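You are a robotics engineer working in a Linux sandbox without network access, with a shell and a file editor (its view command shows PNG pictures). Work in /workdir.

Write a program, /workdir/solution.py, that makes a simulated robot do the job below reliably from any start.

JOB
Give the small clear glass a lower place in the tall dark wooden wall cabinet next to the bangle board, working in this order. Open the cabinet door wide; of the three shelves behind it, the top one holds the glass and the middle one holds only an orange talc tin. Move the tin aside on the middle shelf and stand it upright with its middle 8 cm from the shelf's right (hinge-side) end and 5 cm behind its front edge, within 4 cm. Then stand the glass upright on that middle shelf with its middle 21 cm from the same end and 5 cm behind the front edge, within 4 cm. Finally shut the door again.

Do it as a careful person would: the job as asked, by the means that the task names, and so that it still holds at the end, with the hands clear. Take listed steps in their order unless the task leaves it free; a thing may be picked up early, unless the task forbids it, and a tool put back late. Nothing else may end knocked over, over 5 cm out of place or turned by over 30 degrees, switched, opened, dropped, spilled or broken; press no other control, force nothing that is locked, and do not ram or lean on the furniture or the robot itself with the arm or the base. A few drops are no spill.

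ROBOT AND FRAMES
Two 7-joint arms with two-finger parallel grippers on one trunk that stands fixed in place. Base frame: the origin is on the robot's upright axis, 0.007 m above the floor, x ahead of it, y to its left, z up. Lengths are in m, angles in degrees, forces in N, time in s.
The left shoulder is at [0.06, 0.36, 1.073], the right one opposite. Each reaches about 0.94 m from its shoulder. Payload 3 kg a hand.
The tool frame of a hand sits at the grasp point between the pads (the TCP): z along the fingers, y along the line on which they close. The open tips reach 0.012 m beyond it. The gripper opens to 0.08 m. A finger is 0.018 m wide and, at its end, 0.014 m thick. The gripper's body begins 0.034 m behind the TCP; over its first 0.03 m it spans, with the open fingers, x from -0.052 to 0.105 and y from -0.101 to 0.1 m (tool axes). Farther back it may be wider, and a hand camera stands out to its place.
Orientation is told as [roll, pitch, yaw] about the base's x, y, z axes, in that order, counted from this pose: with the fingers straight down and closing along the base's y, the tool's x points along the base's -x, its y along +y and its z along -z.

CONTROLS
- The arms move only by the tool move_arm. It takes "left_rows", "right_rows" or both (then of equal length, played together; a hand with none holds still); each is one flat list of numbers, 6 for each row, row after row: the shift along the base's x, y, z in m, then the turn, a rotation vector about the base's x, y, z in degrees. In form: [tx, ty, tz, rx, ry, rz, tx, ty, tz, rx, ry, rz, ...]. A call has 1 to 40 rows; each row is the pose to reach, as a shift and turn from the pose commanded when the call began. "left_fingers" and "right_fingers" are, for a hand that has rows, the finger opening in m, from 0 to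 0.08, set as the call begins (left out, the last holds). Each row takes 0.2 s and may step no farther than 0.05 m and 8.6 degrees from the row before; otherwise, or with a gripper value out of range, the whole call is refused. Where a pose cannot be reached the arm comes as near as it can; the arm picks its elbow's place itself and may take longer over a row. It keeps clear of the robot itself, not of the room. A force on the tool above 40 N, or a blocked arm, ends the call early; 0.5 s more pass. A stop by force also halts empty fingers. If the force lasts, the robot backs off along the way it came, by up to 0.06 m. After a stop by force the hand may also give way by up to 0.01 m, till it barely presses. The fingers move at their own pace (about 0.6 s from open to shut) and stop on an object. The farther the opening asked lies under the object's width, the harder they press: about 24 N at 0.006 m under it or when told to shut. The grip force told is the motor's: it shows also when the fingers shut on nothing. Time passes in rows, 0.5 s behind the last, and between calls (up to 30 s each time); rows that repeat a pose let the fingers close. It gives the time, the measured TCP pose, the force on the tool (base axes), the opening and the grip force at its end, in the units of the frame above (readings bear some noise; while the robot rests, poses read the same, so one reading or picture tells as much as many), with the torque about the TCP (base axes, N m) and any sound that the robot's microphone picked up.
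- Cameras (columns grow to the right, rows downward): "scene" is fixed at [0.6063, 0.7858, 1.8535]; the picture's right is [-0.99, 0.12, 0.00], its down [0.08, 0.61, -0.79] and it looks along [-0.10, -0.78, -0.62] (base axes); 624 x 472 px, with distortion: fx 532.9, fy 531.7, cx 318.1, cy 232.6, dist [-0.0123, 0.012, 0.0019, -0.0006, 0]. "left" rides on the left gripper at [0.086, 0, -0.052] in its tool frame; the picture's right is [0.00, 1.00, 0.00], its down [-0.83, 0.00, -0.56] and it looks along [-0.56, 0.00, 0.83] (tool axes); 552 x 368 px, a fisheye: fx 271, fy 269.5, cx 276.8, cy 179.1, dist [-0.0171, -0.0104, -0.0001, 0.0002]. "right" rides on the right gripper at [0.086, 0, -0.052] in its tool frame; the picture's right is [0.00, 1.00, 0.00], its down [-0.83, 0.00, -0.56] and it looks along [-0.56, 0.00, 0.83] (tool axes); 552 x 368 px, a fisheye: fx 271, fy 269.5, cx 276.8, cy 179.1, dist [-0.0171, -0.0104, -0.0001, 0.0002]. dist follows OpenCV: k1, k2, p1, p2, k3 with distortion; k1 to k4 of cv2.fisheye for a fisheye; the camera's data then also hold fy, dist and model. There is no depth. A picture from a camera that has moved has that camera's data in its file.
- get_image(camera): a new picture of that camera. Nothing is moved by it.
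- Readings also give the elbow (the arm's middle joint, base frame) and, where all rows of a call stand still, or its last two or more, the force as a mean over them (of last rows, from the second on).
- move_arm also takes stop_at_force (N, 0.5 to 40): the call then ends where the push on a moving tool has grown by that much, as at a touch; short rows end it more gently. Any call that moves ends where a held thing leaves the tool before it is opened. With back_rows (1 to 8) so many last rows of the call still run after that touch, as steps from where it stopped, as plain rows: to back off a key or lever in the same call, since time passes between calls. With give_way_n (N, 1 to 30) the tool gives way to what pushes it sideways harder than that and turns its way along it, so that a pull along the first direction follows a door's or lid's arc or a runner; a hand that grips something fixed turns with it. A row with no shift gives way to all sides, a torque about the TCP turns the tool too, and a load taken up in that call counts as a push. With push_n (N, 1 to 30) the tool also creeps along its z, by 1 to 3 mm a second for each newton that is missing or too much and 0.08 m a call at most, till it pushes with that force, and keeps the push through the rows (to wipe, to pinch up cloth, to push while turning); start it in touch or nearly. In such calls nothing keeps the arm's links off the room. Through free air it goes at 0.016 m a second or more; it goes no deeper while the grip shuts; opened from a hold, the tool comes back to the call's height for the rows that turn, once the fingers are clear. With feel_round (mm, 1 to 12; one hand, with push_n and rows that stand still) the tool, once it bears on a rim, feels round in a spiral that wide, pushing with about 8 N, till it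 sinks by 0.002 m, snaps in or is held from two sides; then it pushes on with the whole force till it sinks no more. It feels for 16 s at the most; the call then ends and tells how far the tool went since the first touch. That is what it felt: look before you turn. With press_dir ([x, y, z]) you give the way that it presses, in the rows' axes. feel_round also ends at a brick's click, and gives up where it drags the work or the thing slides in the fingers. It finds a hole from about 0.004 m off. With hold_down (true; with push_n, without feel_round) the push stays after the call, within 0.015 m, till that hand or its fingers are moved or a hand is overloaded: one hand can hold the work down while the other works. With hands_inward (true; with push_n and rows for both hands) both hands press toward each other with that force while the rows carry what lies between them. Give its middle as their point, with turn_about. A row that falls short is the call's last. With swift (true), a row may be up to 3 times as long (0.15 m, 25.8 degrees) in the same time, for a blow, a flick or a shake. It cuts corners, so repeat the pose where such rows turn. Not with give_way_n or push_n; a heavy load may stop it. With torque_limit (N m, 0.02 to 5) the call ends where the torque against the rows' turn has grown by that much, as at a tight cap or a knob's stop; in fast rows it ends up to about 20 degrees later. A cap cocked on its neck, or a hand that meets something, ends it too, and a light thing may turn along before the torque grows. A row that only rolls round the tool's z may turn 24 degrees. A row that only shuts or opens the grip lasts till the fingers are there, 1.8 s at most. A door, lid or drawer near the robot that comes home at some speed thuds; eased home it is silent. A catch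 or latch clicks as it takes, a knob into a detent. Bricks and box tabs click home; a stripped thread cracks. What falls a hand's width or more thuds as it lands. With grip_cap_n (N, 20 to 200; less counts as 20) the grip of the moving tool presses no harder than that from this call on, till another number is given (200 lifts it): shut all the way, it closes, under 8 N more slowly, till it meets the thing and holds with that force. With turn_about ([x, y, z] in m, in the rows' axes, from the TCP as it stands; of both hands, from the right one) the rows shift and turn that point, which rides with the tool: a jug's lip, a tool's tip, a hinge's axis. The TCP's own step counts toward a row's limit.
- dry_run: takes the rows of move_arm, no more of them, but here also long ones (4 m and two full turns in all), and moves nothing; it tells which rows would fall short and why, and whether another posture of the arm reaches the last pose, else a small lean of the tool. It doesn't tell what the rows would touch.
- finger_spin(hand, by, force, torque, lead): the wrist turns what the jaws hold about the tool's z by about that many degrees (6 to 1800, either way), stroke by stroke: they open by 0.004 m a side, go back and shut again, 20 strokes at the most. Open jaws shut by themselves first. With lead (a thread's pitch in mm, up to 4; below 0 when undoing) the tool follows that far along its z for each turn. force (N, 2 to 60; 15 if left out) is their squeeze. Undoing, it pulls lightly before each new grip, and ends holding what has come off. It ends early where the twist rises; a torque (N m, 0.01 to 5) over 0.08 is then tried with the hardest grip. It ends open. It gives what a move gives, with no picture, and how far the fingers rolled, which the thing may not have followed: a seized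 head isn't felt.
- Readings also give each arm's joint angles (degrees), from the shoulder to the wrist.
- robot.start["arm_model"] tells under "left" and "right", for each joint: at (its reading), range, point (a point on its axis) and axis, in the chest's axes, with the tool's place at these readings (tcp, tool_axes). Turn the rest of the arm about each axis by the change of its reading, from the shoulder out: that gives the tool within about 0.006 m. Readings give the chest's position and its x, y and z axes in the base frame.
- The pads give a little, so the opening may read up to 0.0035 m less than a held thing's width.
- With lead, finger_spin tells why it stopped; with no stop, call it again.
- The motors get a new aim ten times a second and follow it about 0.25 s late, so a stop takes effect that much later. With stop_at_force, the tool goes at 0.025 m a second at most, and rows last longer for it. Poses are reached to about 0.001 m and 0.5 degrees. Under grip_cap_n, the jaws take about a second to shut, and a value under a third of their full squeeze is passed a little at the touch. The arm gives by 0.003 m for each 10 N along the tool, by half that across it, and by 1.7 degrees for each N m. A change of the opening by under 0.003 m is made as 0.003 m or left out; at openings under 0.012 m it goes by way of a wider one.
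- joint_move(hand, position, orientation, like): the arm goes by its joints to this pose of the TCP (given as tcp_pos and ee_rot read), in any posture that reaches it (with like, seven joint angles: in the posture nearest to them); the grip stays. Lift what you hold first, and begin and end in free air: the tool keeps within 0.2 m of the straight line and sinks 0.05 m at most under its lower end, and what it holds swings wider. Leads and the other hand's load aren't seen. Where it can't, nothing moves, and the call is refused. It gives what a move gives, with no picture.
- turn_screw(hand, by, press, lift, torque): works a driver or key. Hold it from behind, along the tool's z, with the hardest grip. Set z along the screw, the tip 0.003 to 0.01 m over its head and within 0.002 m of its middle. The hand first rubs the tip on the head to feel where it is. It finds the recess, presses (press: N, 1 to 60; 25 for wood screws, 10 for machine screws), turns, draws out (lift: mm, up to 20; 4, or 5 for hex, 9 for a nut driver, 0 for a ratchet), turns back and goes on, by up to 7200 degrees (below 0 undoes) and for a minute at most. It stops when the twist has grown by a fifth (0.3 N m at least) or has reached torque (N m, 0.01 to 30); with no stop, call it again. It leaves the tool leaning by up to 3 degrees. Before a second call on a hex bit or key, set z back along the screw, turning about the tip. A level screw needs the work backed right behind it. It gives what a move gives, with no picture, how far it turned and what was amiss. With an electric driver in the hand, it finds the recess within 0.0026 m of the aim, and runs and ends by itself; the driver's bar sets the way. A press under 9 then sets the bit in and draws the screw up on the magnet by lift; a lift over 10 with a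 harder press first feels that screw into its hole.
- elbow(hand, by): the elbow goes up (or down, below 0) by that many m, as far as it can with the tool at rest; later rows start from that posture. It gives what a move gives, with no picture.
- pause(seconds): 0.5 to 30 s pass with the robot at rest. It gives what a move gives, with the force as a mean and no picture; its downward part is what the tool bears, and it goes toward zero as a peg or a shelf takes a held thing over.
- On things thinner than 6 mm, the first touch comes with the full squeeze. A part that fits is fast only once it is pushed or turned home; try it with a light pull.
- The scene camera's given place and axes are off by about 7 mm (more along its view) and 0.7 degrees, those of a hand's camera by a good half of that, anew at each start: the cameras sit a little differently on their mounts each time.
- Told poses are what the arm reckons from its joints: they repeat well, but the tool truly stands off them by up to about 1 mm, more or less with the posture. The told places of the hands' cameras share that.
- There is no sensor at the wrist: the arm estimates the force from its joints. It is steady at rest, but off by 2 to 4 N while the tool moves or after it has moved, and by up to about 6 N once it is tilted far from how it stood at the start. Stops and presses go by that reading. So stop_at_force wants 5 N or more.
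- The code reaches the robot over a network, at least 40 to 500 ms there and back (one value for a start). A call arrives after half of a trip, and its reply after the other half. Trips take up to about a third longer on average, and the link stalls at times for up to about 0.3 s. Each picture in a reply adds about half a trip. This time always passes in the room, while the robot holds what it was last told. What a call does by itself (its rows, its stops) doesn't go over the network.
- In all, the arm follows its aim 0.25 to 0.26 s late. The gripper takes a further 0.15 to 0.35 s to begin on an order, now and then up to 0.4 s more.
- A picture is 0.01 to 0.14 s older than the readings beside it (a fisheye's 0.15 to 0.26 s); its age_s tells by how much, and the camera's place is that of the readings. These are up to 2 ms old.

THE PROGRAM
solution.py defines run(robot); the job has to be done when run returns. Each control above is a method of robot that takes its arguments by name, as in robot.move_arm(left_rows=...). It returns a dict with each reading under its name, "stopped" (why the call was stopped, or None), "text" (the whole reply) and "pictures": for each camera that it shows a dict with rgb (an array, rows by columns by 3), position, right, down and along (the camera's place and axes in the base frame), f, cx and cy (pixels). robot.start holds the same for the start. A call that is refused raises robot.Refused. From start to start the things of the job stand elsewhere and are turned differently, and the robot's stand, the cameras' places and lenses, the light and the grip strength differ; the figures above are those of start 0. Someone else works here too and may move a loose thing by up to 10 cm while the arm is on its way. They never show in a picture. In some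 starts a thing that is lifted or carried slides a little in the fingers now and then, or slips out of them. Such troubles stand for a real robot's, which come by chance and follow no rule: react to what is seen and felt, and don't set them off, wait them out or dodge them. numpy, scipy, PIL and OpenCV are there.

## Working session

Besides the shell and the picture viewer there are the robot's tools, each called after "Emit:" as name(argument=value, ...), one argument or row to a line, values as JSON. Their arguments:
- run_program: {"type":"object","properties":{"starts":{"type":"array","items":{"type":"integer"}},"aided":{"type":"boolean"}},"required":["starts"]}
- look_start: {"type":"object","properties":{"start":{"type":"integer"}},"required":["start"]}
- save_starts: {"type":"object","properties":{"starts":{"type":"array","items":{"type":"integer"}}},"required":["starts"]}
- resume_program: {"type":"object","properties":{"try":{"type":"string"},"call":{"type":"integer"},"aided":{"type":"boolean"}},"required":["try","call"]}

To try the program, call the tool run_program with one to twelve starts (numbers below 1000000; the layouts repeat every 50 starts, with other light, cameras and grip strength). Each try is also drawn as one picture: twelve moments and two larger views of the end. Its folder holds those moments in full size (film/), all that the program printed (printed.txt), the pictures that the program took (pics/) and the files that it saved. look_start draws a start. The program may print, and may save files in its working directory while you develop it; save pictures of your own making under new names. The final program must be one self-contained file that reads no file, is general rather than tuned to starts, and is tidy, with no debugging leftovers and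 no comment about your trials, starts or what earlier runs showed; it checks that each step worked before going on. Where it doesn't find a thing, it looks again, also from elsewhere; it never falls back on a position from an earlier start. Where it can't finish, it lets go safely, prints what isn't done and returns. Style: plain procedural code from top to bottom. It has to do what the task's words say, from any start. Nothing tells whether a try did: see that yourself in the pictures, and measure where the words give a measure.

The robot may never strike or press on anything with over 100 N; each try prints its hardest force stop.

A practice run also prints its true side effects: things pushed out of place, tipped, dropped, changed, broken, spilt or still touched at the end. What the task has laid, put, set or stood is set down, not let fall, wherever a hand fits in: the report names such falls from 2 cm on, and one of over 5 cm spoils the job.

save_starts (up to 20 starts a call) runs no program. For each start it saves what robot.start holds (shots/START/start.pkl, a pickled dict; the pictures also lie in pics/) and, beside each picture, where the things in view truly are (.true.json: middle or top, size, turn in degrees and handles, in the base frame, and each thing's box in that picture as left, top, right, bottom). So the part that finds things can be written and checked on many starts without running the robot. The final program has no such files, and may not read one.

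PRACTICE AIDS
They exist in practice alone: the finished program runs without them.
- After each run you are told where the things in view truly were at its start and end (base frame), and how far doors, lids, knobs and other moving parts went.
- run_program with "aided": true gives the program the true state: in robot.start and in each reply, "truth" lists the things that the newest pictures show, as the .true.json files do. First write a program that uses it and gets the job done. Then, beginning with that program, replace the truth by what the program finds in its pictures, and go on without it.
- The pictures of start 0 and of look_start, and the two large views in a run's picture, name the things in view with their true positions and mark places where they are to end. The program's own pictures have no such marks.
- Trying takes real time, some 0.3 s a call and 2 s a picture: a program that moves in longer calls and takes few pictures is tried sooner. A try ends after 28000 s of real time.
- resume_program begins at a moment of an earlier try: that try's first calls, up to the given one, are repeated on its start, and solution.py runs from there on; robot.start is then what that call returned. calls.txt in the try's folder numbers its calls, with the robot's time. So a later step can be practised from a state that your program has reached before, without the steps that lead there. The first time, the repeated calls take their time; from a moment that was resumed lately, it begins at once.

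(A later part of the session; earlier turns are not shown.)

```bash
cd /workdir && ls && cat build.sh && cat src/a_head.py src/b_geom.py
```

```text
K6.pkl
build.sh
cal.py
e1.py
ex1.py
ex2.py
ex3.py
ex4.py
ex5.py
head.py
jm.py
jm2.py
kin.py
kinpart.py
lib.py
off1.py
off2.py
off3.py
off4.py
off5.py
off6.py
off7.py
off8.py
off9.py
pics
runs
shots
solution.py
src
src_v1
start0
summ.py
v1.py
cd /workdir
if [ "$1" = final ]; then cat src/[a-f]_*.py | grep -v '# DEV' > solution.py; else cat src/[a-f]_*.py src/z_dev.py > solution.py; fi
python -c "import ast;ast.parse(open('solution.py').read())"; wc -l solution.py
"""Moves the small glass from the top shelf of the wall cabinet to its middle shelf.

The cabinet, its door, the tin and the glass are found with the hand cameras. Each motion is
played through on a model of the arms and the furniture before it is made.
Lengths are in m, angles in degrees, forces in N.
"""
import itertools

import cv2
import numpy as np
from scipy.optimize import least_squares
from scipy.spatial.transform import Rotation

# The furniture's build in the cabinet's frame: its origin lies on the floor under the hinge,
# x points into the cabinet and y along the shut door, away from the hinge.
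FRONT_X, DOOR_WIDTH = 0.004, 0.439
AJAR, WIDE_OPEN = 30.0, 95.0            # till the door is measured, the arms reckon with it ajar
HANDLE, HANDLE_WIDTH = np.array([-0.031, 0.389, 1.105]), 0.012
SHELF_FRONT_X, SHELF_END_Y = 0.032, 0.01
MIDDLE_SHELF_Z, TOP_SHELF_Z = 0.95, 1.32

# The things on the shelves. "outline" gives height and radius at the lower and the upper end of
# the part that stands out from the dark wood, "tone" the mix of red, green and blue in which it does.
TIN = {"name": "tin", "radius": 0.0215, "height": 0.125, "shelf": MIDDLE_SHELF_Z,
       "outline": ((0.001, 0.0215), (0.123, 0.0203)), "tone": (1, 0, 0),
       "goal": np.array([SHELF_FRONT_X + 0.05, SHELF_END_Y + 0.08, MIDDLE_SHELF_Z])}
GLASS = {"name": "glass", "radius": 0.028, "height": 0.06, "shelf": TOP_SHELF_Z,
         "outline": ((0.003, 0.0245), (0.06, 0.028)), "tone": (0, 0, 1),
         "goal": np.array([SHELF_FRONT_X + 0.05, SHELF_END_Y + 0.21, MIDDLE_SHELF_Z])}
CANS = [{"name": name, "radius": 0.024, "height": 0.17,
         "outline": ((0.123, 0.022), (0.169, 0.022)), "tone": (1, -1, 0)} for name in ("first can", "second can")]

# Places of the left hand's camera, with its roll. Opposite rolls show how it sits on its mount.
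FRONT_VIEWS = [((-0.35, 0.05, 1.55), 0), ((-0.35, 0.47, 1.58), 0), ((-0.3, 0.7, 1.58), 0),
               ((-0.35, 0.7, 1.45), 180), ((-0.42, 0.47, 1.45), 180), ((-0.42, 0.05, 1.45), 180)]
SHELF_VIEWS = [((-0.3, 0.35, 1.4), 180), ((-0.3, 0.2, 1.45), 0), ((-0.28, 0.3, 1.25), 0)]

# The robot.
OTHER = {"left": "right", "right": "left"}
FINGERS_DOWN = np.diag([-1.0, 1.0, -1.0])
PLATE_FRONT_X = 0.165
PAD_AHEAD = 0.003                       # from the TCP to the middle of the pads
FULL_OPENING, HANDLE_OPENING = 0.08, 0.036
HANDLE_STAND_OFF, THING_STAND_OFF, LIFT = 0.05, 0.11, 0.012
UPRIGHT = np.array([0.0, 0.0, 0.0, 0.0, 0.0, 180.0, 0.0])
PARKED = np.array([-10.0, -42.0, -25.0, 75.0, 0.0, 100.0, 0.0])
LEAN = 45.0                             # of the upper arm; with a lower elbow joint_move may stray
HOP = np.array([20, 10, 20, 20, 25, 25, 30])    # the most that each joint turns in one joint_move
UP = np.array([0.0, 0.0, 1.0])

# Balls that cover the upright right arm: (link, x, y, z, radius), counted from the shoulder.
# The left arm is its mirror image.
LINK_BALLS = [
    (0, 0, 0, -0.26, 0.085), (0, 0, 0, -0.17, 0.062), (0, 0, -0.03, -0.09, 0.065),
    (0, 0, -0.072, 0, 0.06), (1, 0, 0, 0, 0.062), (1, 0, 0.072, 0, 0.06),
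    (1, 0, 0.04, 0.075, 0.062), (1, 0, 0, 0.14, 0.06), (2, 0, 0, 0.22, 0.06),
    (2, 0.04, 0.035, 0.275, 0.06), (2, 0.083, 0.058, 0.316, 0.056),
    (3, 0.083, 0, 0.316, 0.056), (3, 0.083, -0.058, 0.316, 0.056),
    (3, 0.04, -0.035, 0.36, 0.06), (3, 0, 0, 0.42, 0.06), (4, 0, 0.005, 0.48, 0.058),
    (4, 0, 0.05, 0.53, 0.048), (4, 0, 0.08, 0.58, 0.037), (4, 0, 0.09, 0.635, 0.038),
    (4, 0, 0.08, 0.7, 0.055), (5, 0, 0.01, 0.7, 0.054), (5, 0.088, 0, 0.735, 0.05),
    (5, 0.088, 0, 0.68, 0.05), (6, 0.088, 0, 0.62, 0.048),
    (6, 0.064, -0.064, 0.617, 0.03), (6, 0.112, -0.064, 0.617, 0.03)]
# Balls that cover the gripper's body and its camera: (x, y, z, radius) in the tool frame.
BODY_BALLS = (
    [(0, y, z, 0.031) for y in np.linspace(-0.07, 0.07, 7) for z in (-0.065, -0.095)]
    + [(x, y, z, 0.012) for x in (-0.014, 0.014) for y in (-0.09, 0.09) for z in (-0.046, -0.1)]
    + [(-0.043, -0.008, -0.054, 0.012), (-0.043, 0.008, -0.054, 0.012), (-0.034, 0, -0.08, 0.021),
       (0.092, 0, -0.066, 0.029), (0.055, 0, -0.085, 0.018)])
ARM_BALL_COUNT = len(LINK_BALLS) + len(BODY_BALLS)
# The gap that each ball should keep, the fingers' four included, and each joint from its limits.
# The slack of a posture is its smallest gap in these units.
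WANTED_GAPS = np.repeat([0.025, 0.008, 0.004], [len(LINK_BALLS), len(BODY_BALLS), 4])
WANTED_PLAY = np.array([7, 7, 7, 3, 7, 7, 7])


class Unfinished(Exception):
    """The job can't be carried on."""


# ---------------------------------------------------------------- geometry

def turn_about(axis, angle):
    """Rotation matrices about a unit axis, for one angle or an array of them."""
    skew = np.cross(np.eye(3), axis)
    angle = np.radians(angle)[..., None, None]
    return np.eye(3) + np.sin(angle) * skew + (1 - np.cos(angle)) * (skew @ skew)


def points(x, y, z):
    return np.stack(np.broadcast_arrays(x, y, z), axis=-1).astype(float)


def tool_axes(yaw, pitch, roll=0.0):
    """Axes of a tool that heads for yaw and dips by pitch; at roll 0 its camera is on top."""
    level = np.array([[0.0, 0.0, 1.0], [0.0, -1.0, 0.0], [1.0, 0.0, 0.0]])
    return turn_about(UP, yaw) @ turn_about([0, 1, 0], pitch) @ level @ turn_about(UP, roll)


def to_base(cabinet, places):
    """From the cabinet's frame to the base frame; cabinet is [x, y, z, yaw]."""
    return places @ turn_about(UP, cabinet[3]).T + cabinet[:3]


def to_cabinet(cabinet, places):
    return (places - cabinet[:3]) @ turn_about(UP, cabinet[3])


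# ---------------------------------------------------------------- model of the arms

def link_frames(arm, postures):
    """Turn and shift of each link, for an array of postures."""
    turn, shift, turns, shifts = np.eye(3), np.zeros(3), [], []
    for joint, (point, axis) in enumerate(zip(arm["point"], arm["axis"])):
        pivot = shift + turn @ point
        turn = turn @ turn_about(axis, postures[:, joint] - arm["at"][joint])
        shift = pivot - turn @ point
        turns.append(turn)
        shifts.append(shift)
    return np.stack(turns, axis=1), np.stack(shifts, axis=1)


def forward(arm, postures):
    """The TCP, the tool's axes, and the joints' points and axes, for an array of postures."""
    turns, shifts = link_frames(arm, postures)
    return (turns[:, 6] @ arm["tcp"] + shifts[:, 6], turns[:, 6] @ arm["tool_axes"].T,
            np.einsum("njab,jb->nja", turns, arm["point"]) + shifts,
            np.einsum("njab,jb->nja", turns, arm["axis"]))


def arm_model(start, hand):
    """The arm as it stands upright in the base frame, with the balls that cover it."""
    arm = {key: np.array(value, float) for key, value in start["arm_model"][hand].items()}
    arm["axis"] /= np.linalg.norm(arm["axis"], axis=1, keepdims=True)
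    tcp, axes, point, axis = (part[0] for part in forward(arm, UPRIGHT[None]))
    tcp, point = tcp + start["chest position"], point + start["chest position"]
    links, body = np.array(LINK_BALLS), np.array(BODY_BALLS)
    if hand == "left":
        links[:, 2] *= -1
    link = np.r_[links[:, 0].astype(int), [6] * len(body)]
    arm.update(at=UPRIGHT, tcp=tcp, tool_axes=axes.T, point=point, axis=axis, link=link,
               centre=np.vstack([point[0] + links[:, 1:4], tcp + body[:, :3] @ axes.T]),
               radius=np.r_[links[:, 4], body[:, 3]])
    return arm


def inverse(arm, postures, places, axes, rounds):
    """Steps the postures to the poses by least joint motion, as the robot's own control does."""
    for _ in range(rounds):
        tcp, now, point, axis = forward(arm, postures)
        twist = 0.5 * np.cross(now, axes, axis=-2).sum(axis=-1)
        error = np.hstack([places - tcp, 0.3 * twist])
        jacobian = np.concatenate([np.cross(axis, tcp[:, None] - point), 0.3 * axis], axis=2)
        normal = jacobian.transpose(0, 2, 1) @ jacobian + 1e-4 * np.eye(6)
        step = np.degrees(jacobian @ np.linalg.solve(normal, error[..., None]))[..., 0]
        step /= np.maximum(1, np.abs(step).max(axis=1, keepdims=True) / 30)
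        postures = np.clip(postures + step, *arm["range"].T)
    tcp, now, _, _ = forward(arm, postures)
    miss = np.linalg.norm(places - tcp, axis=1) + 0.2 * np.linalg.norm(axes - now, axis=(1, 2))
    return postures, miss < 0.003


def balls(arm, postures, opening):
    """Centres and radii of the balls that cover the arm; those of the fingers come last."""
    fingers = np.array([[0, side * (opening / 2 + out), z]
                        for side in (-1, 1) for out, z in ((0.006, 0.003), (0.014, -0.019))])
    centre = np.vstack([arm["centre"], arm["tcp"] + fingers @ arm["tool_axes"]])
    link = np.r_[arm["link"], [6] * 4]
    turns, shifts = link_frames(arm, postures)
    return (np.einsum("nkab,kb->nka", turns[:, link], centre) + shifts[:, link],
            np.r_[arm["radius"], 0.011, 0.013, 0.011, 0.013])


# ---------------------------------------------------------------- model of the room

# Boxes as (x from, x to, y from, y to, z from, z to).
STAND_BOXES = [                                     # in the base frame
    (-0.22, PLATE_FRONT_X, -0.52, 0.52, 0, 0.75),   # plate
    (-0.21, -0.15, -0.03, 0.03, 0, 1.55),           # mast
    (-0.23, -0.05, -0.09, 0.09, 1.48, 1.63),        # head
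    (-2, 2, 0.6, 2, 0, 1.0), (-2, 2, -2, -0.6, 0, 1.0),
    (-2, 2, 0.95, 2, 0, 3), (-2, 2, -2, -0.95, 0, 3), (-2, -0.42, -2, 2, 0, 3), (-2, 2, -2, 2, 2.0, 3)]
FURNITURE_BOXES = [                                 # in the cabinet's frame
    (0.003, 0.24, -0.018, 0.001, 0.55, 2.1),        # side panel at the hinge
    (0.003, 0.24, 0.439, 2.0, 0.55, 2.1),           # other side panel and the next cabinet
    (-0.055, 0.01, 0.48, 2.0, 0.55, 1.7),           # cards on their hooks
    (0.222, 1.0, -2.0, 2.0, 0, 3),                  # back and wall
    (SHELF_FRONT_X, 0.24, 0, 0.44, 0.55, MIDDLE_SHELF_Z),
    (SHELF_FRONT_X - 0.004, 0.24, 0, 0.44, TOP_SHELF_Z - 0.022, TOP_SHELF_Z),
    (0.003, 0.24, -0.8, 0.44, 1.655, 2.1),          # roof and the open shelves
    (-0.22, 0.24, -1.2, -0.05, 0, 0.92),            # counter
    (0.03, 0.24, -1.2, -0.02, 0, 1.7)]              # bangle board and what stands before it
DOOR_BOX = (FRONT_X, 0.023, 0, DOOR_WIDTH, 0.56, 1.67)
HANDLE_BOX = (-0.037, FRONT_X, 0.383, 0.395, 1.0, 1.142)


def box_gap(places, box):
    outside = [np.maximum(np.maximum(box[2 * k] - places[..., k], places[..., k] - box[2 * k + 1]), 0)
               for k in range(3)]
    return np.sqrt(outside[0] ** 2 + outside[1] ** 2 + outside[2] ** 2)


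def cylinder_gap(places, foot, radius, height):
    x, y, z = np.moveaxis(places - foot, -1, 0)
    return np.hypot(np.maximum(np.hypot(x, y) - radius, 0), np.maximum(np.maximum(-z, z - height), 0))


def slack(job, hand, postures, opening, door=None):
    """How well each posture keeps off its limits, the robot and the room: 1 is enough, 0 a touch.

    door gives the door's angle for each posture while the hand is at its handle.
    """
    arm, cabinet = job["arms"][hand], job["cabinet"]
    centres, radii = balls(arm, postures, opening)
    gap = np.min([box_gap(centres, box) for box in STAND_BOXES], axis=0)
    others, sizes = balls(job["arms"][OTHER[hand]], posture_of(job, OTHER[hand])[None], FULL_OPENING)
    for centre, size in zip(others[0], sizes):
        if size > 0.02:
            gap = np.minimum(gap, np.sqrt(((centres - centre) ** 2) @ np.ones(3)) - size - 0.015)
    near, far = arm["link"] <= 2, np.flatnonzero(arm["link"] >= 5)
    for index in np.flatnonzero(near):
        apart = np.sqrt(((centres[:, far] - centres[:, [index]]) ** 2) @ np.ones(3))
        gap[:, far] = np.minimum(gap[:, far], apart - radii[index] - 0.01)
    if cabinet is not None:
        inside = to_cabinet(cabinet, centres)
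        on_door = inside @ turn_about(UP, job["door"] if door is None else door)
        to_handle = box_gap(on_door, HANDLE_BOX)
        if door is not None:
            to_handle[:, ARM_BALL_COUNT:] = 1
        gap = np.min([gap, to_handle, box_gap(on_door, DOOR_BOX)]
                     + [box_gap(inside, box) for box in FURNITURE_BOXES]
                     + [cylinder_gap(inside, *shape) for shape in job["standing"].values()], axis=0)
    room = ((gap - radii) / WANTED_GAPS)[:, 2:].min(axis=1)
    low, high = arm["range"].T
    return np.minimum(room, (np.minimum(postures - low, high - postures) / WANTED_PLAY).min(axis=1))


def play(job, hand, postures, opening, places, axes, doors=None):
    """The least slack along each of several paths of the tool, begun in those postures.

    A path that fails gets, below 0, the share of it that is left over.
    """
    postures, least, rows = postures.copy(), np.full(len(postures), 9.0), places.shape[1]
    for row in range(rows):
        live = np.flatnonzero(least > 0)
        if not len(live):
            break
        moved, reached = inverse(job["arms"][hand], postures[live], places[live, row], axes[live, row], 2)
        calm = (20 - np.abs(moved - postures[live]).max(axis=1)) / 6
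        room = np.minimum(calm, slack(job, hand, moved, opening, None if doors is None else doors[live, row]))
        least[live] = np.where(reached & (room > 0), np.minimum(least[live], room), row / rows - 1)
        postures[live] = moved
    return least


def is_free(job, hand, path):
    """Whether the tool can follow the path from the posture that the arm has now."""
    opening = job["readings"][hand + "_grip_width"]
    print("replay", play(job, hand, posture_of(job, hand)[None], opening, *(part[None] for part in path)))  # DEV
    return play(job, hand, posture_of(job, hand)[None], opening, *(part[None] for part in path))[0] > 0


def search(job, hand, opening, ranges, lay_out, count=700, generations=7):
    """Breeds the choices within ranges, and a first posture, toward the path with most merit.

    lay_out(choices) gives the paths as play takes them, and a bonus for each.
    The result is the best choice, with its posture, slack and merit.
    """
    arm, now, random = job["arms"][hand], posture_of(job, hand), job["random"]
    low, high = np.array(list(ranges.values()), float).T
    values = random.uniform(low, high, (3 * count, len(low)))
    seeds = random.uniform([-90, -70, -100, 60, -150, 0, -170], [120, 60, 100, 150, 150, 120, 90], (3 * count, 7))
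    seeds[:count // 2] = now
    for generation in range(generations):
        path, bonus = lay_out(dict(zip(ranges, values.T[..., None])))
        postures, _ = inverse(arm, seeds, path[0][:, 0], path[1][:, 0], 10 if generation else 25)
        room = play(job, hand, postures, opening, *path)
        merit = (np.minimum(room, 2) + 12 * np.minimum(room, 0.9) + np.ravel(bonus)
                 - np.abs(postures - now).max(axis=1) / 300 - np.maximum(np.abs(postures[:, 1]) - LEAN, 0) / 20)
        order = np.argsort(-merit)[:count // 12]
        best = dict(zip(ranges, values[order[0]]), hand=hand, posture=postures[order[0]],
                    slack=room[order[0]], merit=merit[order[0]])
        parents = np.resize(order, count)
        spread = (np.arange(count) >= len(order))[:, None] * random.uniform(0.2, 1, (count, 1)) * 0.88 ** generation
        values = np.clip(values[parents] + spread * random.normal(0, (high - low) / 5, (count, len(low))), low, high)
        seeds = postures[parents] + spread * random.normal(0, 25, (count, 7))
    return best


def joint_way(job, hand, goal):
    """Postures that lead through free air to the goal, from two random trees grown to meet."""
    now, opening, random = posture_of(job, hand), job["readings"][hand + "_grip_width"], job["random"]
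    ends = np.array([now, goal])
    end_slack = np.minimum(slack(job, hand, ends, opening), 1.5)

    def farthest(a, b):
        line = np.linspace(a, b, int(np.abs(b - a).max() / 1.5) + 2)
        from_ends = np.abs(line[:, None] - ends).max(axis=2)
        wanted = np.minimum((end_slack - 0.3 + from_ends / 40).min(axis=1), 1.3)
        blocked = np.flatnonzero(slack(job, hand, line, opening) < wanted)
        return line[max(blocked[0] - 3, 0)] if len(blocked) else b

    trees, target = [[[now]], [[goal]]], goal
    for _ in range(6000):
        for tree in trees:
            branch = tree[np.linalg.norm([b[-1] for b in tree] - target, axis=1).argmin()]
            tip = farthest(branch[-1], target)
            tree.append(branch + [tip])
            met, target = tip is target, tip
        if met:
            break
        trees.reverse()
        target = now + random.uniform(size=7) * (goal - now) + random.normal(0, random.uniform(10, 50), 7)
        target[1] = np.clip(target[1], min(-LEAN, *ends[:, 1]), max(LEAN, *ends[:, 1]))
    else:
        raise Unfinished(f"the {hand} arm finds no free way")
    there, back = (tree[-1] for tree in (trees if trees[0][0][0] is now else trees[::-1]))
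    way, index, short = there + back[-2::-1], 0, []
    while index < len(way) - 1:
        index = max(k for k in range(index + 1, len(way)) if k == index + 1 or farthest(way[index], way[k]) is way[k])
        short.append(way[index])
    return short


def posture_of(job, hand):
    return np.array(job["readings"][hand + "_joint angles"], float)
```

```bash
cd /workdir && cat src/c_plan.py src/e_move.py
```

```text
# ---------------------------------------------------------------- plans

def plan_rest(job, hand):
    """The parked posture, turned about the shoulder as far as the furniture asks."""
    turns = np.arange(-60, 61, 10)
    postures = PARKED + turns[:, None] * np.eye(7)[0]
    return postures[np.argmax(np.minimum(slack(job, hand, postures, FULL_OPENING), 2) - np.abs(turns) / 100)]


def plan_view(job, hand, eye, target, roll, leeway):
    """A posture in which the hand's camera looks from about eye at target (cabinet's frame)."""
    def lay_out(choice):
        shift = points(choice["x"], choice["y"], choice["z"])
        camera = to_base(job["cabinet"], eye + leeway * shift)
        x, y, z = np.moveaxis(to_base(job["cabinet"], np.array(target)) - camera, -1, 0)
        axes = tool_axes(np.degrees(np.arctan2(y, x)), -np.degrees(np.arctan2(z, np.hypot(x, y))),
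                         roll + 300 * leeway * choice["roll"]) @ turn_about([0, 1, 0], 34.0)
        off_centre = (shift ** 2).sum(axis=2) + choice["roll"] ** 2
        return (camera - axes @ [0.086, 0, -0.052], axes), -0.3 * off_centre

    return search(job, hand, FULL_OPENING, dict.fromkeys(("x", "y", "z", "roll"), (-1, 1)), lay_out, 200, 4)


def handle_poses(cabinet, grip, angles, stand_off=0.0):
    """Poses of a tool that holds the handle's bar, or stands off it, at those angles of the door."""
    share = np.clip((angles - grip["from"]) / (grip["to"] - grip["from"]), 0, 1)
    skew = (1 - share) ** 2 * grip["skew0"] + 2 * share * (1 - share) * grip["skew1"] + share ** 2 * grip["skew2"]
    axes = tool_axes(cabinet[3] + angles + skew, grip["pitch"], 180 * np.round(grip["flip"]))
    bar = to_base(cabinet, turn_about(UP, angles) @ HANDLE)
    return bar - (PAD_AHEAD + np.reshape(stand_off, (-1, 1))) * axes[..., 2], axes


def swing_path(cabinet, grip):
    """The path to the handle, round with the door and off it again, with the door's angles."""
    doors = grip["from"] + (grip["to"] - grip["from"]) * np.r_[[0] * 4, np.linspace(0, 1, 33), [1] * 4]
    stand_off = np.r_[np.linspace(HANDLE_STAND_OFF, 0, 5), [0] * 31, np.linspace(0, HANDLE_STAND_OFF, 5)]
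    return (*handle_poses(cabinet, grip, doors, stand_off), doors)


def plan_swing(job, target):
    """A hand and a grip on the handle that take the door to the target, or else far toward it."""
    now, plans = job["door"], []

    def lay_out(grip):
        return swing_path(job["cabinet"], grip), 8 * (grip["to"] - now) / (target - now)

    for least, hand in itertools.product((1, 0.1), ("right", "left")):
        ranges = {"from": (now, now), "to": sorted((now + least * (target - now), target)), "flip": (0, 1),
                  "pitch": (-10, 68), "skew0": (-50, 30), "skew1": (-60, 40), "skew2": (-50, 30)}
        alone = dict(job, readings={**job["readings"], OTHER[hand] + "_joint angles": plan_rest(job, OTHER[hand])})
        plans.append(search(alone, hand, HANDLE_OPENING, ranges, lay_out))
        print("swing", plans[-1])  # DEV
        if least == 1 and plans[-1]["slack"] > 0.9:
            return plans[-1]
    return max(plans, key=lambda plan: plan["merit"])


def hold_height(thing, pitch):
    """How high above its foot the pads take a thing, so that its top stays off the gripper's body."""
    dip = np.radians(np.maximum(pitch, 1))
    return thing["height"] - np.minimum((0.032 - thing["radius"] * np.cos(dip)) / np.sin(dip), 0.38 * thing["height"])


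def hold_pose(cabinet, thing, pitch, foot, heading):
    """Pose of a tool whose pads lie on a thing that stands at foot (cabinet's frame)."""
    axes = tool_axes(cabinet[3] + heading, pitch)
    return to_base(cabinet, foot + points(0, 0, hold_height(thing, pitch))) - PAD_AHEAD * axes[..., 2], axes


def carry_stations(thing, foot, way):
    """The stations of a carry: each a place of the thing's foot and a heading of the tool."""
    goal, lift = thing["goal"], LIFT * UP
    stations = {"before": (foot - THING_STAND_OFF * turn_about(UP, way["take"] + way["slant"])[..., 0], way["take"]),
                "at": (foot, way["take"]), "lifted": (foot + lift, way["take"])}
    if foot[2] > goal[2] + 0.1:
        stations["out"] = (points(way["out x"], foot[1] + way["out y"], foot[2] + LIFT), way["out"])
        stations["down"] = (points(way["out x"], way["down y"], goal[2] + 2 * LIFT), way["down"])
    stations.update(over=(goal + lift, way["put"]), put=(goal, way["put"]),
                    away=(goal + lift - THING_STAND_OFF * turn_about(UP, way["put"])[..., 0], way["put"]))
    return stations


def carry_path(cabinet, thing, foot, way):
    steps = {"at": 5, "lifted": 1, "out": 5, "down": 12, "over": 7, "put": 1, "away": 5}
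    places, axes = [], []
    for (_, (foot0, heading0)), (name, (foot1, heading1)) in itertools.pairwise(carry_stations(thing, foot, way).items()):
        share = np.linspace(0, 1, steps[name] + 1)[bool(places):]
        leg = hold_pose(cabinet, thing, way["pitch"], foot0 + share[:, None] * (foot1 - foot0),
                        heading0 + share * (heading1 - heading0))
        places.append(leg[0])
        axes.append(leg[1])
    return np.concatenate(places, axis=-2), np.concatenate(axes, axis=-3)


def plan_carry(job, thing, foot):
    """How the left hand takes the thing from foot to its goal."""
    ranges = {"pitch": (8, 42), "take": (-60, 35), "slant": (-16, 5), "put": (-50, 10), "out": (-45, 20), "down": (-55, 10),
              "out x": (-0.08, -0.035), "out y": (-0.01, 0.04), "down y": (0.17, 0.27)}

    def lay_out(way):
        return carry_path(job["cabinet"], thing, foot, way), -way["pitch"] / 60 - np.abs(way["slant"]) / 60

    return search(job, "left", FULL_OPENING, ranges, lay_out)


def widest_angle(cabinet):
    """How far the door opens before its edge comes to the robot's plate."""
    angles = np.arange(0, WIDE_OPEN + 0.1, 0.5)
    edge = to_base(cabinet, turn_about(UP, angles) @ [FRONT_X, DOOR_WIDTH, 0])
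    return angles[np.logical_and.accumulate(edge[:, 0] > PLATE_FRONT_X + 0.003)].max()


# ---------------------------------------------------------------- moving

def pose_of(job, hand):
    turn = Rotation.from_euler("xyz", job["readings"][hand + "_ee_rot"], degrees=True).as_matrix()
    return np.array(job["readings"][hand + "_tcp_pos"]), turn @ FINGERS_DOWN


def follow(job, hand, places, axes, fingers=None, **options):
    """Leads the tool through the poses; gives why it was stopped, or None."""
    if fingers is not None:
        options[hand + "_fingers"] = fingers
    for first in range(0, len(places), 40):
        part, (place, turn) = slice(first, first + 40), job["aims"][hand]
        rows = np.hstack([places[part] - place, Rotation.from_matrix(axes[part] @ turn.T).as_rotvec(degrees=True)])
        reply = job["robot"].move_arm(**{hand + "_rows": rows.ravel().tolist()}, **options)
        job["readings"].update(reply)
        if reply["stopped"] or "out of reach" in reply["text"]:
            job["aims"][hand] = pose_of(job, hand)
            return reply["stopped"] or "out of reach"
        job["aims"][hand] = places[part][-1], axes[part][-1]
    return None


def eased(count):
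    """Shares of a way for rows that start and end softly; none is longer than 1 / count."""
    return 0.5 - 0.5 * np.cos(np.linspace(0, np.pi, int(count * np.pi / 2) + 2)[1:])


def move_to(job, hand, place, axes, step=0.025, **options):
    """Moves the tool in a straight line; gives why it was stopped, or None."""
    start, turn = job["aims"][hand]
    twist = Rotation.from_matrix(axes @ turn.T).as_rotvec()
    share = eased(max(np.linalg.norm(place - start), 0.25 * np.linalg.norm(twist)) / step)[:, None]
    return follow(job, hand, start + share * (place - start),
                  Rotation.from_rotvec(share * twist).as_matrix() @ turn, **options)


def set_fingers(job, hand, opening, **options):
    """Sets the fingers with the tool at rest; gives the opening that they reach."""
    place, axes = job["aims"][hand]
    follow(job, hand, np.array([place] * 4), np.array([axes] * 4), fingers=opening, **options)
    return job["readings"][hand + "_grip_width"]


def holds(job, hand, width):
    """Whether the fingers press on something of that width."""
    readings = job["readings"]
    return abs(readings[hand + "_grip_width"] - width) < 0.007 and readings[hand + "_grip_force"] > 8


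def hop(job, hand, posture):
    """One joint move; gives whether the arm came to about that posture."""
    place, axes, _, _ = (part[0] for part in forward(job["arms"][hand], posture[None]))
    angles = Rotation.from_matrix(axes @ FINGERS_DOWN).as_euler("xyz", degrees=True)
    try:
        reply = job["robot"].joint_move(hand=hand, position=place.tolist(), orientation=angles.tolist(),
                                        like=posture.tolist())
    except job["robot"].Refused:
        return False
    job["readings"].update(reply)
    job["aims"][hand] = pose_of(job, hand) if reply["stopped"] else (place, axes)
    if reply["stopped"]:
        raise Unfinished(f"the {hand} arm was stopped on its way: {reply['stopped']}")
    if np.abs(posture_of(job, hand) - posture).max() > 12: print("!landed", hand, posture.round(), posture_of(job, hand))  # DEV
    return np.abs(posture_of(job, hand) - posture).max() < 15


def travel(job, hand, goal):
    """Takes the arm through free air to a posture, in hops so short that it keeps to the way found.

    Gives whether it got there.
    """
    for fineness in (1, 1.5, 2.5, 4):
        last, hops = posture_of(job, hand), []
        for corner in joint_way(job, hand, goal):
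            count = int(np.abs((corner - last) / HOP).max() * fineness) + 1
            hops += list(np.linspace(last, corner, count + 1)[1:])
            last = corner
        if all(hop(job, hand, posture) for posture in hops):
            return True
    return False


def park(job, hand):
    rest = plan_rest(job, hand)
    if np.abs(posture_of(job, hand) - rest).max() > 15:
        travel(job, hand, rest)


def photo(job, hand="left"):
    """A picture from the hand's camera, taken once the arm has come to rest."""
    job["readings"].update(job["robot"].pause(seconds=0.5))
    picture = job["robot"].get_image(camera=hand)["pictures"][hand]
    return dict(picture, opening=job["readings"][hand + "_grip_width"])


def look(job, eye, target, roll, leeway):
    """A picture by the left hand from as near to eye as it gets, toward target (cabinet's frame)."""
    for times in range(1, 5):
        plan = plan_view(job, "left", eye, target, roll, times * leeway)
        if plan["slack"] > 0.9 and travel(job, "left", plan["posture"]):
            break
    return photo(job)
```

```bash
cd /workdir && cat src/f_job.py src/z_dev.py
```

```text
# ---------------------------------------------------------------- the cabinet and its door

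def find_cabinet(job):
    """Draws the hands back and finds the cabinet roughly; tilts them to look again if need be."""
    for hand, side in (("left", 1), ("right", -1)):
        place, axes = job["aims"][hand]
        if place[0] > 0.35:
            move_to(job, hand, place + [-0.02, 0.03 * side, 0], axes)
            move_to(job, hand, np.array([0.3, place[1] + 0.03 * side, 1.42]), axes, step=0.04)
    for _ in range(3):
        cabinet, fit = rough_cabinet([photo(job, hand) for hand in OTHER], job["random"])
        print("!rough", dev_true(dict(job, cabinet=cabinet), "cabinet"), round(fit, 2))  # DEV
        if fit > 0.62:
            job["cabinet"] = cabinet
            return
        for hand in OTHER:
            place, axes = job["aims"][hand]
            move_to(job, hand, place + 0.03 * UP, turn_about([0, 1, 0], -15.0) @ axes)
    raise Unfinished("the cabinet isn't in sight")


def survey(job, views, target, strips):
    """Measures the cabinet's pose by its pale strips, from views given as eye and roll."""
    for shift in ((0, 0, 0), (0.04, 0.06, 0.05)):
        for eye, roll in views:
            job["views"].append((look(job, np.add(eye, shift), target, roll, 0.06), strips))
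        matched = fit_cabinet(job)
        print("!survey", [matched.count(s) for s in STRIPS], dev_true(job, "cabinet"), job["mount"] * np.repeat([1e3, 1], 3))  # DEV
        if all(matched.count(strip) >= 2 for strip in strips):
            return
    raise Unfinished("the cabinet's edges aren't found")


def measure_door(job):
    """Measures the door's angle from two views of the face that the left hand can get at."""
    turn, side = turn_about(UP, job["door"]), -1 if job["door"] < 55 else 1
    angles = np.arange(max(job["door"] - 35, -1), job["door"] + 20, 0.2)
    for eyes in (((0.26, 0.16, 1.45), (0.26, 0.32, 1.45)), ((0.2, 0.4, 1.5), (0.2, 0.26, 1.5))):
        pictures = [look(job, turn @ [side * x, y, z], turn @ [0, 0.27, 1.38], 180, 0.03) for x, y, z in eyes]
        angle = find_door(job, pictures, angles)
        if angle is not None:
            job["door"] = max(angle, 0.0)
            return
    raise Unfinished("the door isn't found")


def lead_door(job, grip):
    """Leads the held handle round the hinge, yielding to the door's true radius, and presses a door home."""
    hand, cabinet, end = grip["hand"], job["cabinet"].copy(), max(grip["to"], 2.0)
    for angle in np.linspace(job["door"], end, int(abs(end - job["door"]) / 16) + 2)[1:]:
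        step = angle - job["door"]
        stopped = follow(job, hand, *handle_poses(cabinet, grip, job["door"] + step * eased(abs(step) / 2.5)))
        place, axes = pose_of(job, hand)
        x, y, _ = to_cabinet(cabinet, place + PAD_AHEAD * axes[:, 2])
        job["door"] = np.degrees(np.arctan2(-x, y) - np.arctan2(-HANDLE[0], HANDLE[1]))
        if stopped or not holds(job, hand, HANDLE_WIDTH):
            return False
        outward = turn_about(UP, cabinet[3] + angle)[:, 1]
        cabinet[:3] += outward * (outward @ (place - job["aims"][hand][0]))
    if grip["to"] < end:
        for force, first in ((12, 1.8), (30, 0.4)):
            follow(job, hand, *handle_poses(cabinet, grip, np.arange(first, -1.6, -0.2)), stop_at_force=force)
            if "click" in job["readings"]["text"]:
                break
        job["door"] = 0.0
    return True


def swing_once(job, grip):
    """Takes the handle, swings the door as planned and lets go; gives whether the hold was kept."""
    hand = grip["hand"]
    places, axes = handle_poses(job["cabinet"], grip, np.array([job["door"]]))
    kept = not move_to(job, hand, places[0], axes[0], stop_at_force=10)
    if kept:
        set_fingers(job, hand, 0.0, grip_cap_n=200)
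        kept = holds(job, hand, HANDLE_WIDTH) and lead_door(job, grip)
        set_fingers(job, hand, HANDLE_OPENING)
    place, axes = job["aims"][hand]
    move_to(job, hand, place - HANDLE_STAND_OFF * axes[:, 2], axes)
    return kept


def swing_door(job, target):
    """Brings the door to the target angle, with a new grip where one doesn't go all the way."""
    for _ in range(8):
        grip = plan_swing(job, target)
        hand = grip["hand"]
        print("!swing", grip)  # DEV
        if grip["slack"] < 0.2:
            continue
        park(job, OTHER[hand])
        set_fingers(job, hand, HANDLE_OPENING)
        if not travel(job, hand, grip["posture"]) or not is_free(job, hand, swing_path(job["cabinet"], grip)):
            continue
        if not swing_once(job, grip) or job["door"] == 0:
            park(job, "right")
            measure_door(job)
        print("!swung", job["door"], dev_true(job, "door"))  # DEV
        if abs(job["door"] - target) < (3 if target else 1):
            return
    raise Unfinished(f"the door stays at {job['door']:.0f} degrees")


# ---------------------------------------------------------------- the things on the shelves

def note(job, thing, foot):
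    job["standing"][thing["name"]] = (foot, thing["radius"], thing["height"])


def locate(job, thing):
    """The foot of a thing, sought from several sides, first on the shelf where it stood last."""
    last = job["standing"][thing["name"]][0][2] if thing["name"] in job["standing"] else thing["shelf"]
    shelves = sorted({thing["shelf"], MIDDLE_SHELF_Z}, key=lambda shelf: abs(shelf - last))
    for y, shelf in itertools.product((0.19, 0.33, 0.12), shelves):
        picture = look(job, [-0.14, y, shelf + 0.26], [0.08, 0.19, shelf + 0.05], 0, 0.04)
        for sought in CANS + [thing] if shelf == TOP_SHELF_Z else [thing]:
            foot = find_thing(job, picture, sought, shelf)
            if foot is not None:
                note(job, sought, foot)
        if foot is not None:
            return foot
    raise Unfinished(f"the {thing['name']} isn't seen standing on a shelf")


def close_in(job, thing, foot, way):
    """Brings the open fingers round the thing, watching it; gives its foot, or None if it has moved."""
    heading = turn_about(UP, way["take"] + way["slant"])[:, 0]
    for distance in (0.075, 0.048, 0.0):
        seen = find_thing(job, photo(job), thing, foot[2])
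        if seen is None or np.linalg.norm(seen - foot) > 0.007:
            return None
        pose = hold_pose(job["cabinet"], thing, way["pitch"], seen - distance * heading, way["take"])
        if move_to(job, "left", *pose, stop_at_force=10):
            return None
    return seen


def carry(job, thing, poses):
    """Carries the held thing through the stations and lowers it; where that is stopped, takes it back.

    Gives the stations that lead the empty hand out of the cabinet.
    """
    names = [name for name in ("lifted", "out", "down", "over") if name in poses]
    for index, name in enumerate(names):
        stopped = move_to(job, "left", *poses[name], step=0.006 if name == "lifted" else 0.02)
        photo(job)  # DEV
        if not holds(job, "left", 2 * thing["radius"]):
            return
        if stopped:
            for earlier in reversed(names[:index]):
                move_to(job, "left", *poses[earlier])
            set_down(job, *poses["at"])
            return
    set_down(job, *poses["put"])


def set_down(job, place, axes):
    """Lowers the held thing till the shelf bears it; an early touch is felt for a second time."""
    for _ in range(2):
        move_to(job, "left", place - 0.006 * UP, axes, step=0.003, stop_at_force=5)
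        if pose_of(job, "left")[0][2] < place[2] + 0.003:
            return


def move_thing(job, thing, foot):
    """One try at taking the thing from foot to its goal; the hand ends empty before the shelves."""
    others = {name: shape for name, shape in job["standing"].items() if name != thing["name"]}
    without = dict(job, standing=others)
    way = plan_carry(without, thing, foot)
    print("!carry", thing["name"], foot, way)  # DEV
    if way["slack"] < 0.1:
        return
    set_fingers(job, "left", FULL_OPENING)
    if not travel(job, "left", way["posture"]) or not is_free(without, "left", carry_path(job["cabinet"], thing, foot, way)):
        return
    foot = close_in(job, thing, foot, way)
    if foot is not None:
        poses = {name: hold_pose(job["cabinet"], thing, way["pitch"], *station)
                 for name, station in carry_stations(thing, foot, way).items()}
        photo(job)  # DEV
        set_fingers(job, "left", 0.0, grip_cap_n=30)
        if holds(job, "left", 2 * thing["radius"]):
            carry(job, thing, poses)
        set_fingers(job, "left", FULL_OPENING)
        photo(job)  # DEV
        x, y, z = to_cabinet(job["cabinet"], pose_of(job, "left")[0])
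        note(job, thing, np.array([x, y, TOP_SHELF_Z if z > TOP_SHELF_Z else MIDDLE_SHELF_Z]))
    place, axes = job["aims"]["left"]
    back = np.cross(axes[:, 1], UP)
    move_to(job, "left", place + (0.06 if foot is None else THING_STAND_OFF) * back + LIFT * UP, axes)
    photo(job)  # DEV


def arrange(job, steps):
    """Moves the tin and then the glass, till a fresh look shows both upright at their goals."""
    for _ in range(10):
        for thing in (TIN, GLASS):
            foot = locate(job, thing)
            steps[f"place the {thing['name']}"] = placed = np.linalg.norm(foot - thing["goal"]) < 0.02
            if not placed:
                move_thing(job, thing, foot)
                break
        else:
            return
    raise Unfinished(f"the {thing['name']} can't be brought to its place")


def run(robot):
    job = {"robot": robot, "readings": dict(robot.start), "random": np.random.default_rng(0),
           "arms": {hand: arm_model(robot.start, hand) for hand in OTHER},
           "cabinet": None, "door": AJAR, "standing": {}, "views": [], "mount": np.zeros(6)}
    job["aims"] = {hand: pose_of(job, hand) for hand in OTHER}
    steps = dict.fromkeys(("open the door", "place the tin", "place the glass", "shut the door"), False)
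    try:
        find_cabinet(job)
        park(job, "right")
        survey(job, FRONT_VIEWS, (0, 0.25, 1.3), ("hinge side", "far side"))
        measure_door(job)
        swing_door(job, widest_angle(job["cabinet"]))
        steps["open the door"] = True
        park(job, "right")
        survey(job, SHELF_VIEWS, (0.05, 0.25, 1.18), ("far side", "top shelf", "middle shelf"))
        arrange(job, steps)
        swing_door(job, 0.0)
        print("Done: the tin and the glass stand on the middle shelf, and the door is shut.")
    except (Unfinished, robot.Refused) as trouble:
        print(f"Not done: {', '.join(step for step, done in steps.items() if not done)} ({trouble}).")


# DEV wrapper
import pickle, time, traceback
np.set_printoptions(suppress=True, linewidth=200, precision=4, legacy="1.25")
_run, _print, _out = run, print, []
def print(*a):
    _out.append(' '.join(' '.join(f"{k}={v if isinstance(v,str) else np.round(v,3 if np.abs(v).max()<3 else 0)}" for k,v in x.items()) if isinstance(x,dict) else str(x) for x in a))
def dev_true(job, what, foot=None):
    T = getattr(job.get("robot"), "truth", None)
    if not T: return ''
    D = job["robot"].door
    if what == "door": return 'true %s' % D['now']
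    if what == "cabinet":
        D = job["robot"].door0; p = np.array(D['pivot']); h = np.array(D['handles'][0])
        return ((job["cabinet"] - np.r_[p, np.degrees(np.arctan2(-(h-p)[0], (h-p)[1])) - D['now'] - 4.6]) * [1e3, 1e3, 1e3, 1]).round(1)
    name, height = {"tin": ("talc tin", .125), "glass": ("blending glass", .06), "can": ("body spray can", .17)}[what.split()[-1]]
    e = [to_base(job["cabinet"], foot) + height / 2 * UP - t['centre'] for t in T if t['name'] == name]
    return (min(e, key=np.linalg.norm) * 1e3).round(1) if e else 'none'
class Spy:
    def __init__(s, robot):
        s.r = robot; s.start = robot.start; s.Refused = robot.Refused; s.log = [('start', {}, robot.start)]; s.truth = robot.start.get('truth'); s.door = s.door0 = ([t for t in s.truth or [] if t['name'] == 'dark cabinet door'] or [None])[0]
    def __getattr__(s, name):
        def f(**k):
            try: r = getattr(s.r, name)(**k)
            except s.r.Refused as e:
                print('!REFUSED', name, e, np.round(k.get('like', 0))); raise
            s.log.append((name, k, r)); s.truth = r.get('truth'); s.door = ([t for t in s.truth or [] if t['name'] == 'dark cabinet door'] or [s.door])[0]
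            h = k.get('hand') or ('right' if 'right_rows' in k else 'left')
            if name in ('move_arm', 'joint_move'):
                extra = [l for l in r['text'].split('\n') if not l.startswith(('left_', 'right_', 'time', 'chest', 'head', 'left joints', 'right joints'))]
                door = [t['now'] for t in r.get('truth', []) if t['name'] == 'dark cabinet door']
                print('  ', len(s.log) - 1, name[:4], h[0], r['time'], r[h+'_tcp_pos'], np.round(r[h+'_joint angles']).astype(int), 'F', r[h+'_force'], 'w', r[h+'_grip_width'], r[h+'_grip_force'], door, [e[:130] for e in extra] or '')
            if name == 'get_image': print('  ', len(s.log) - 1, 'picture', sum(n == 'get_image' for n, _, _ in s.log) - 1, [(t['name'][-5:], t['centre'], t['tilt']) for t in r.get('truth', []) if t['name'] in ('talc tin', 'blending glass')])
            return r
        return f
def run(robot):
    spy = Spy(robot); t = time.process_time()
    try: _run(spy)
    except Exception: print('!CRASH', traceback.format_exc())
    pickle.dump(spy.log, open('log.pkl', 'wb')); open('dev.txt', 'w').write('\n'.join(_out) + '\n')
    _print('\n'.join(l for l in _out if l.startswith(('!', 'Not done', 'Done')))); _print('cpu', round(time.process_time() - t))
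```

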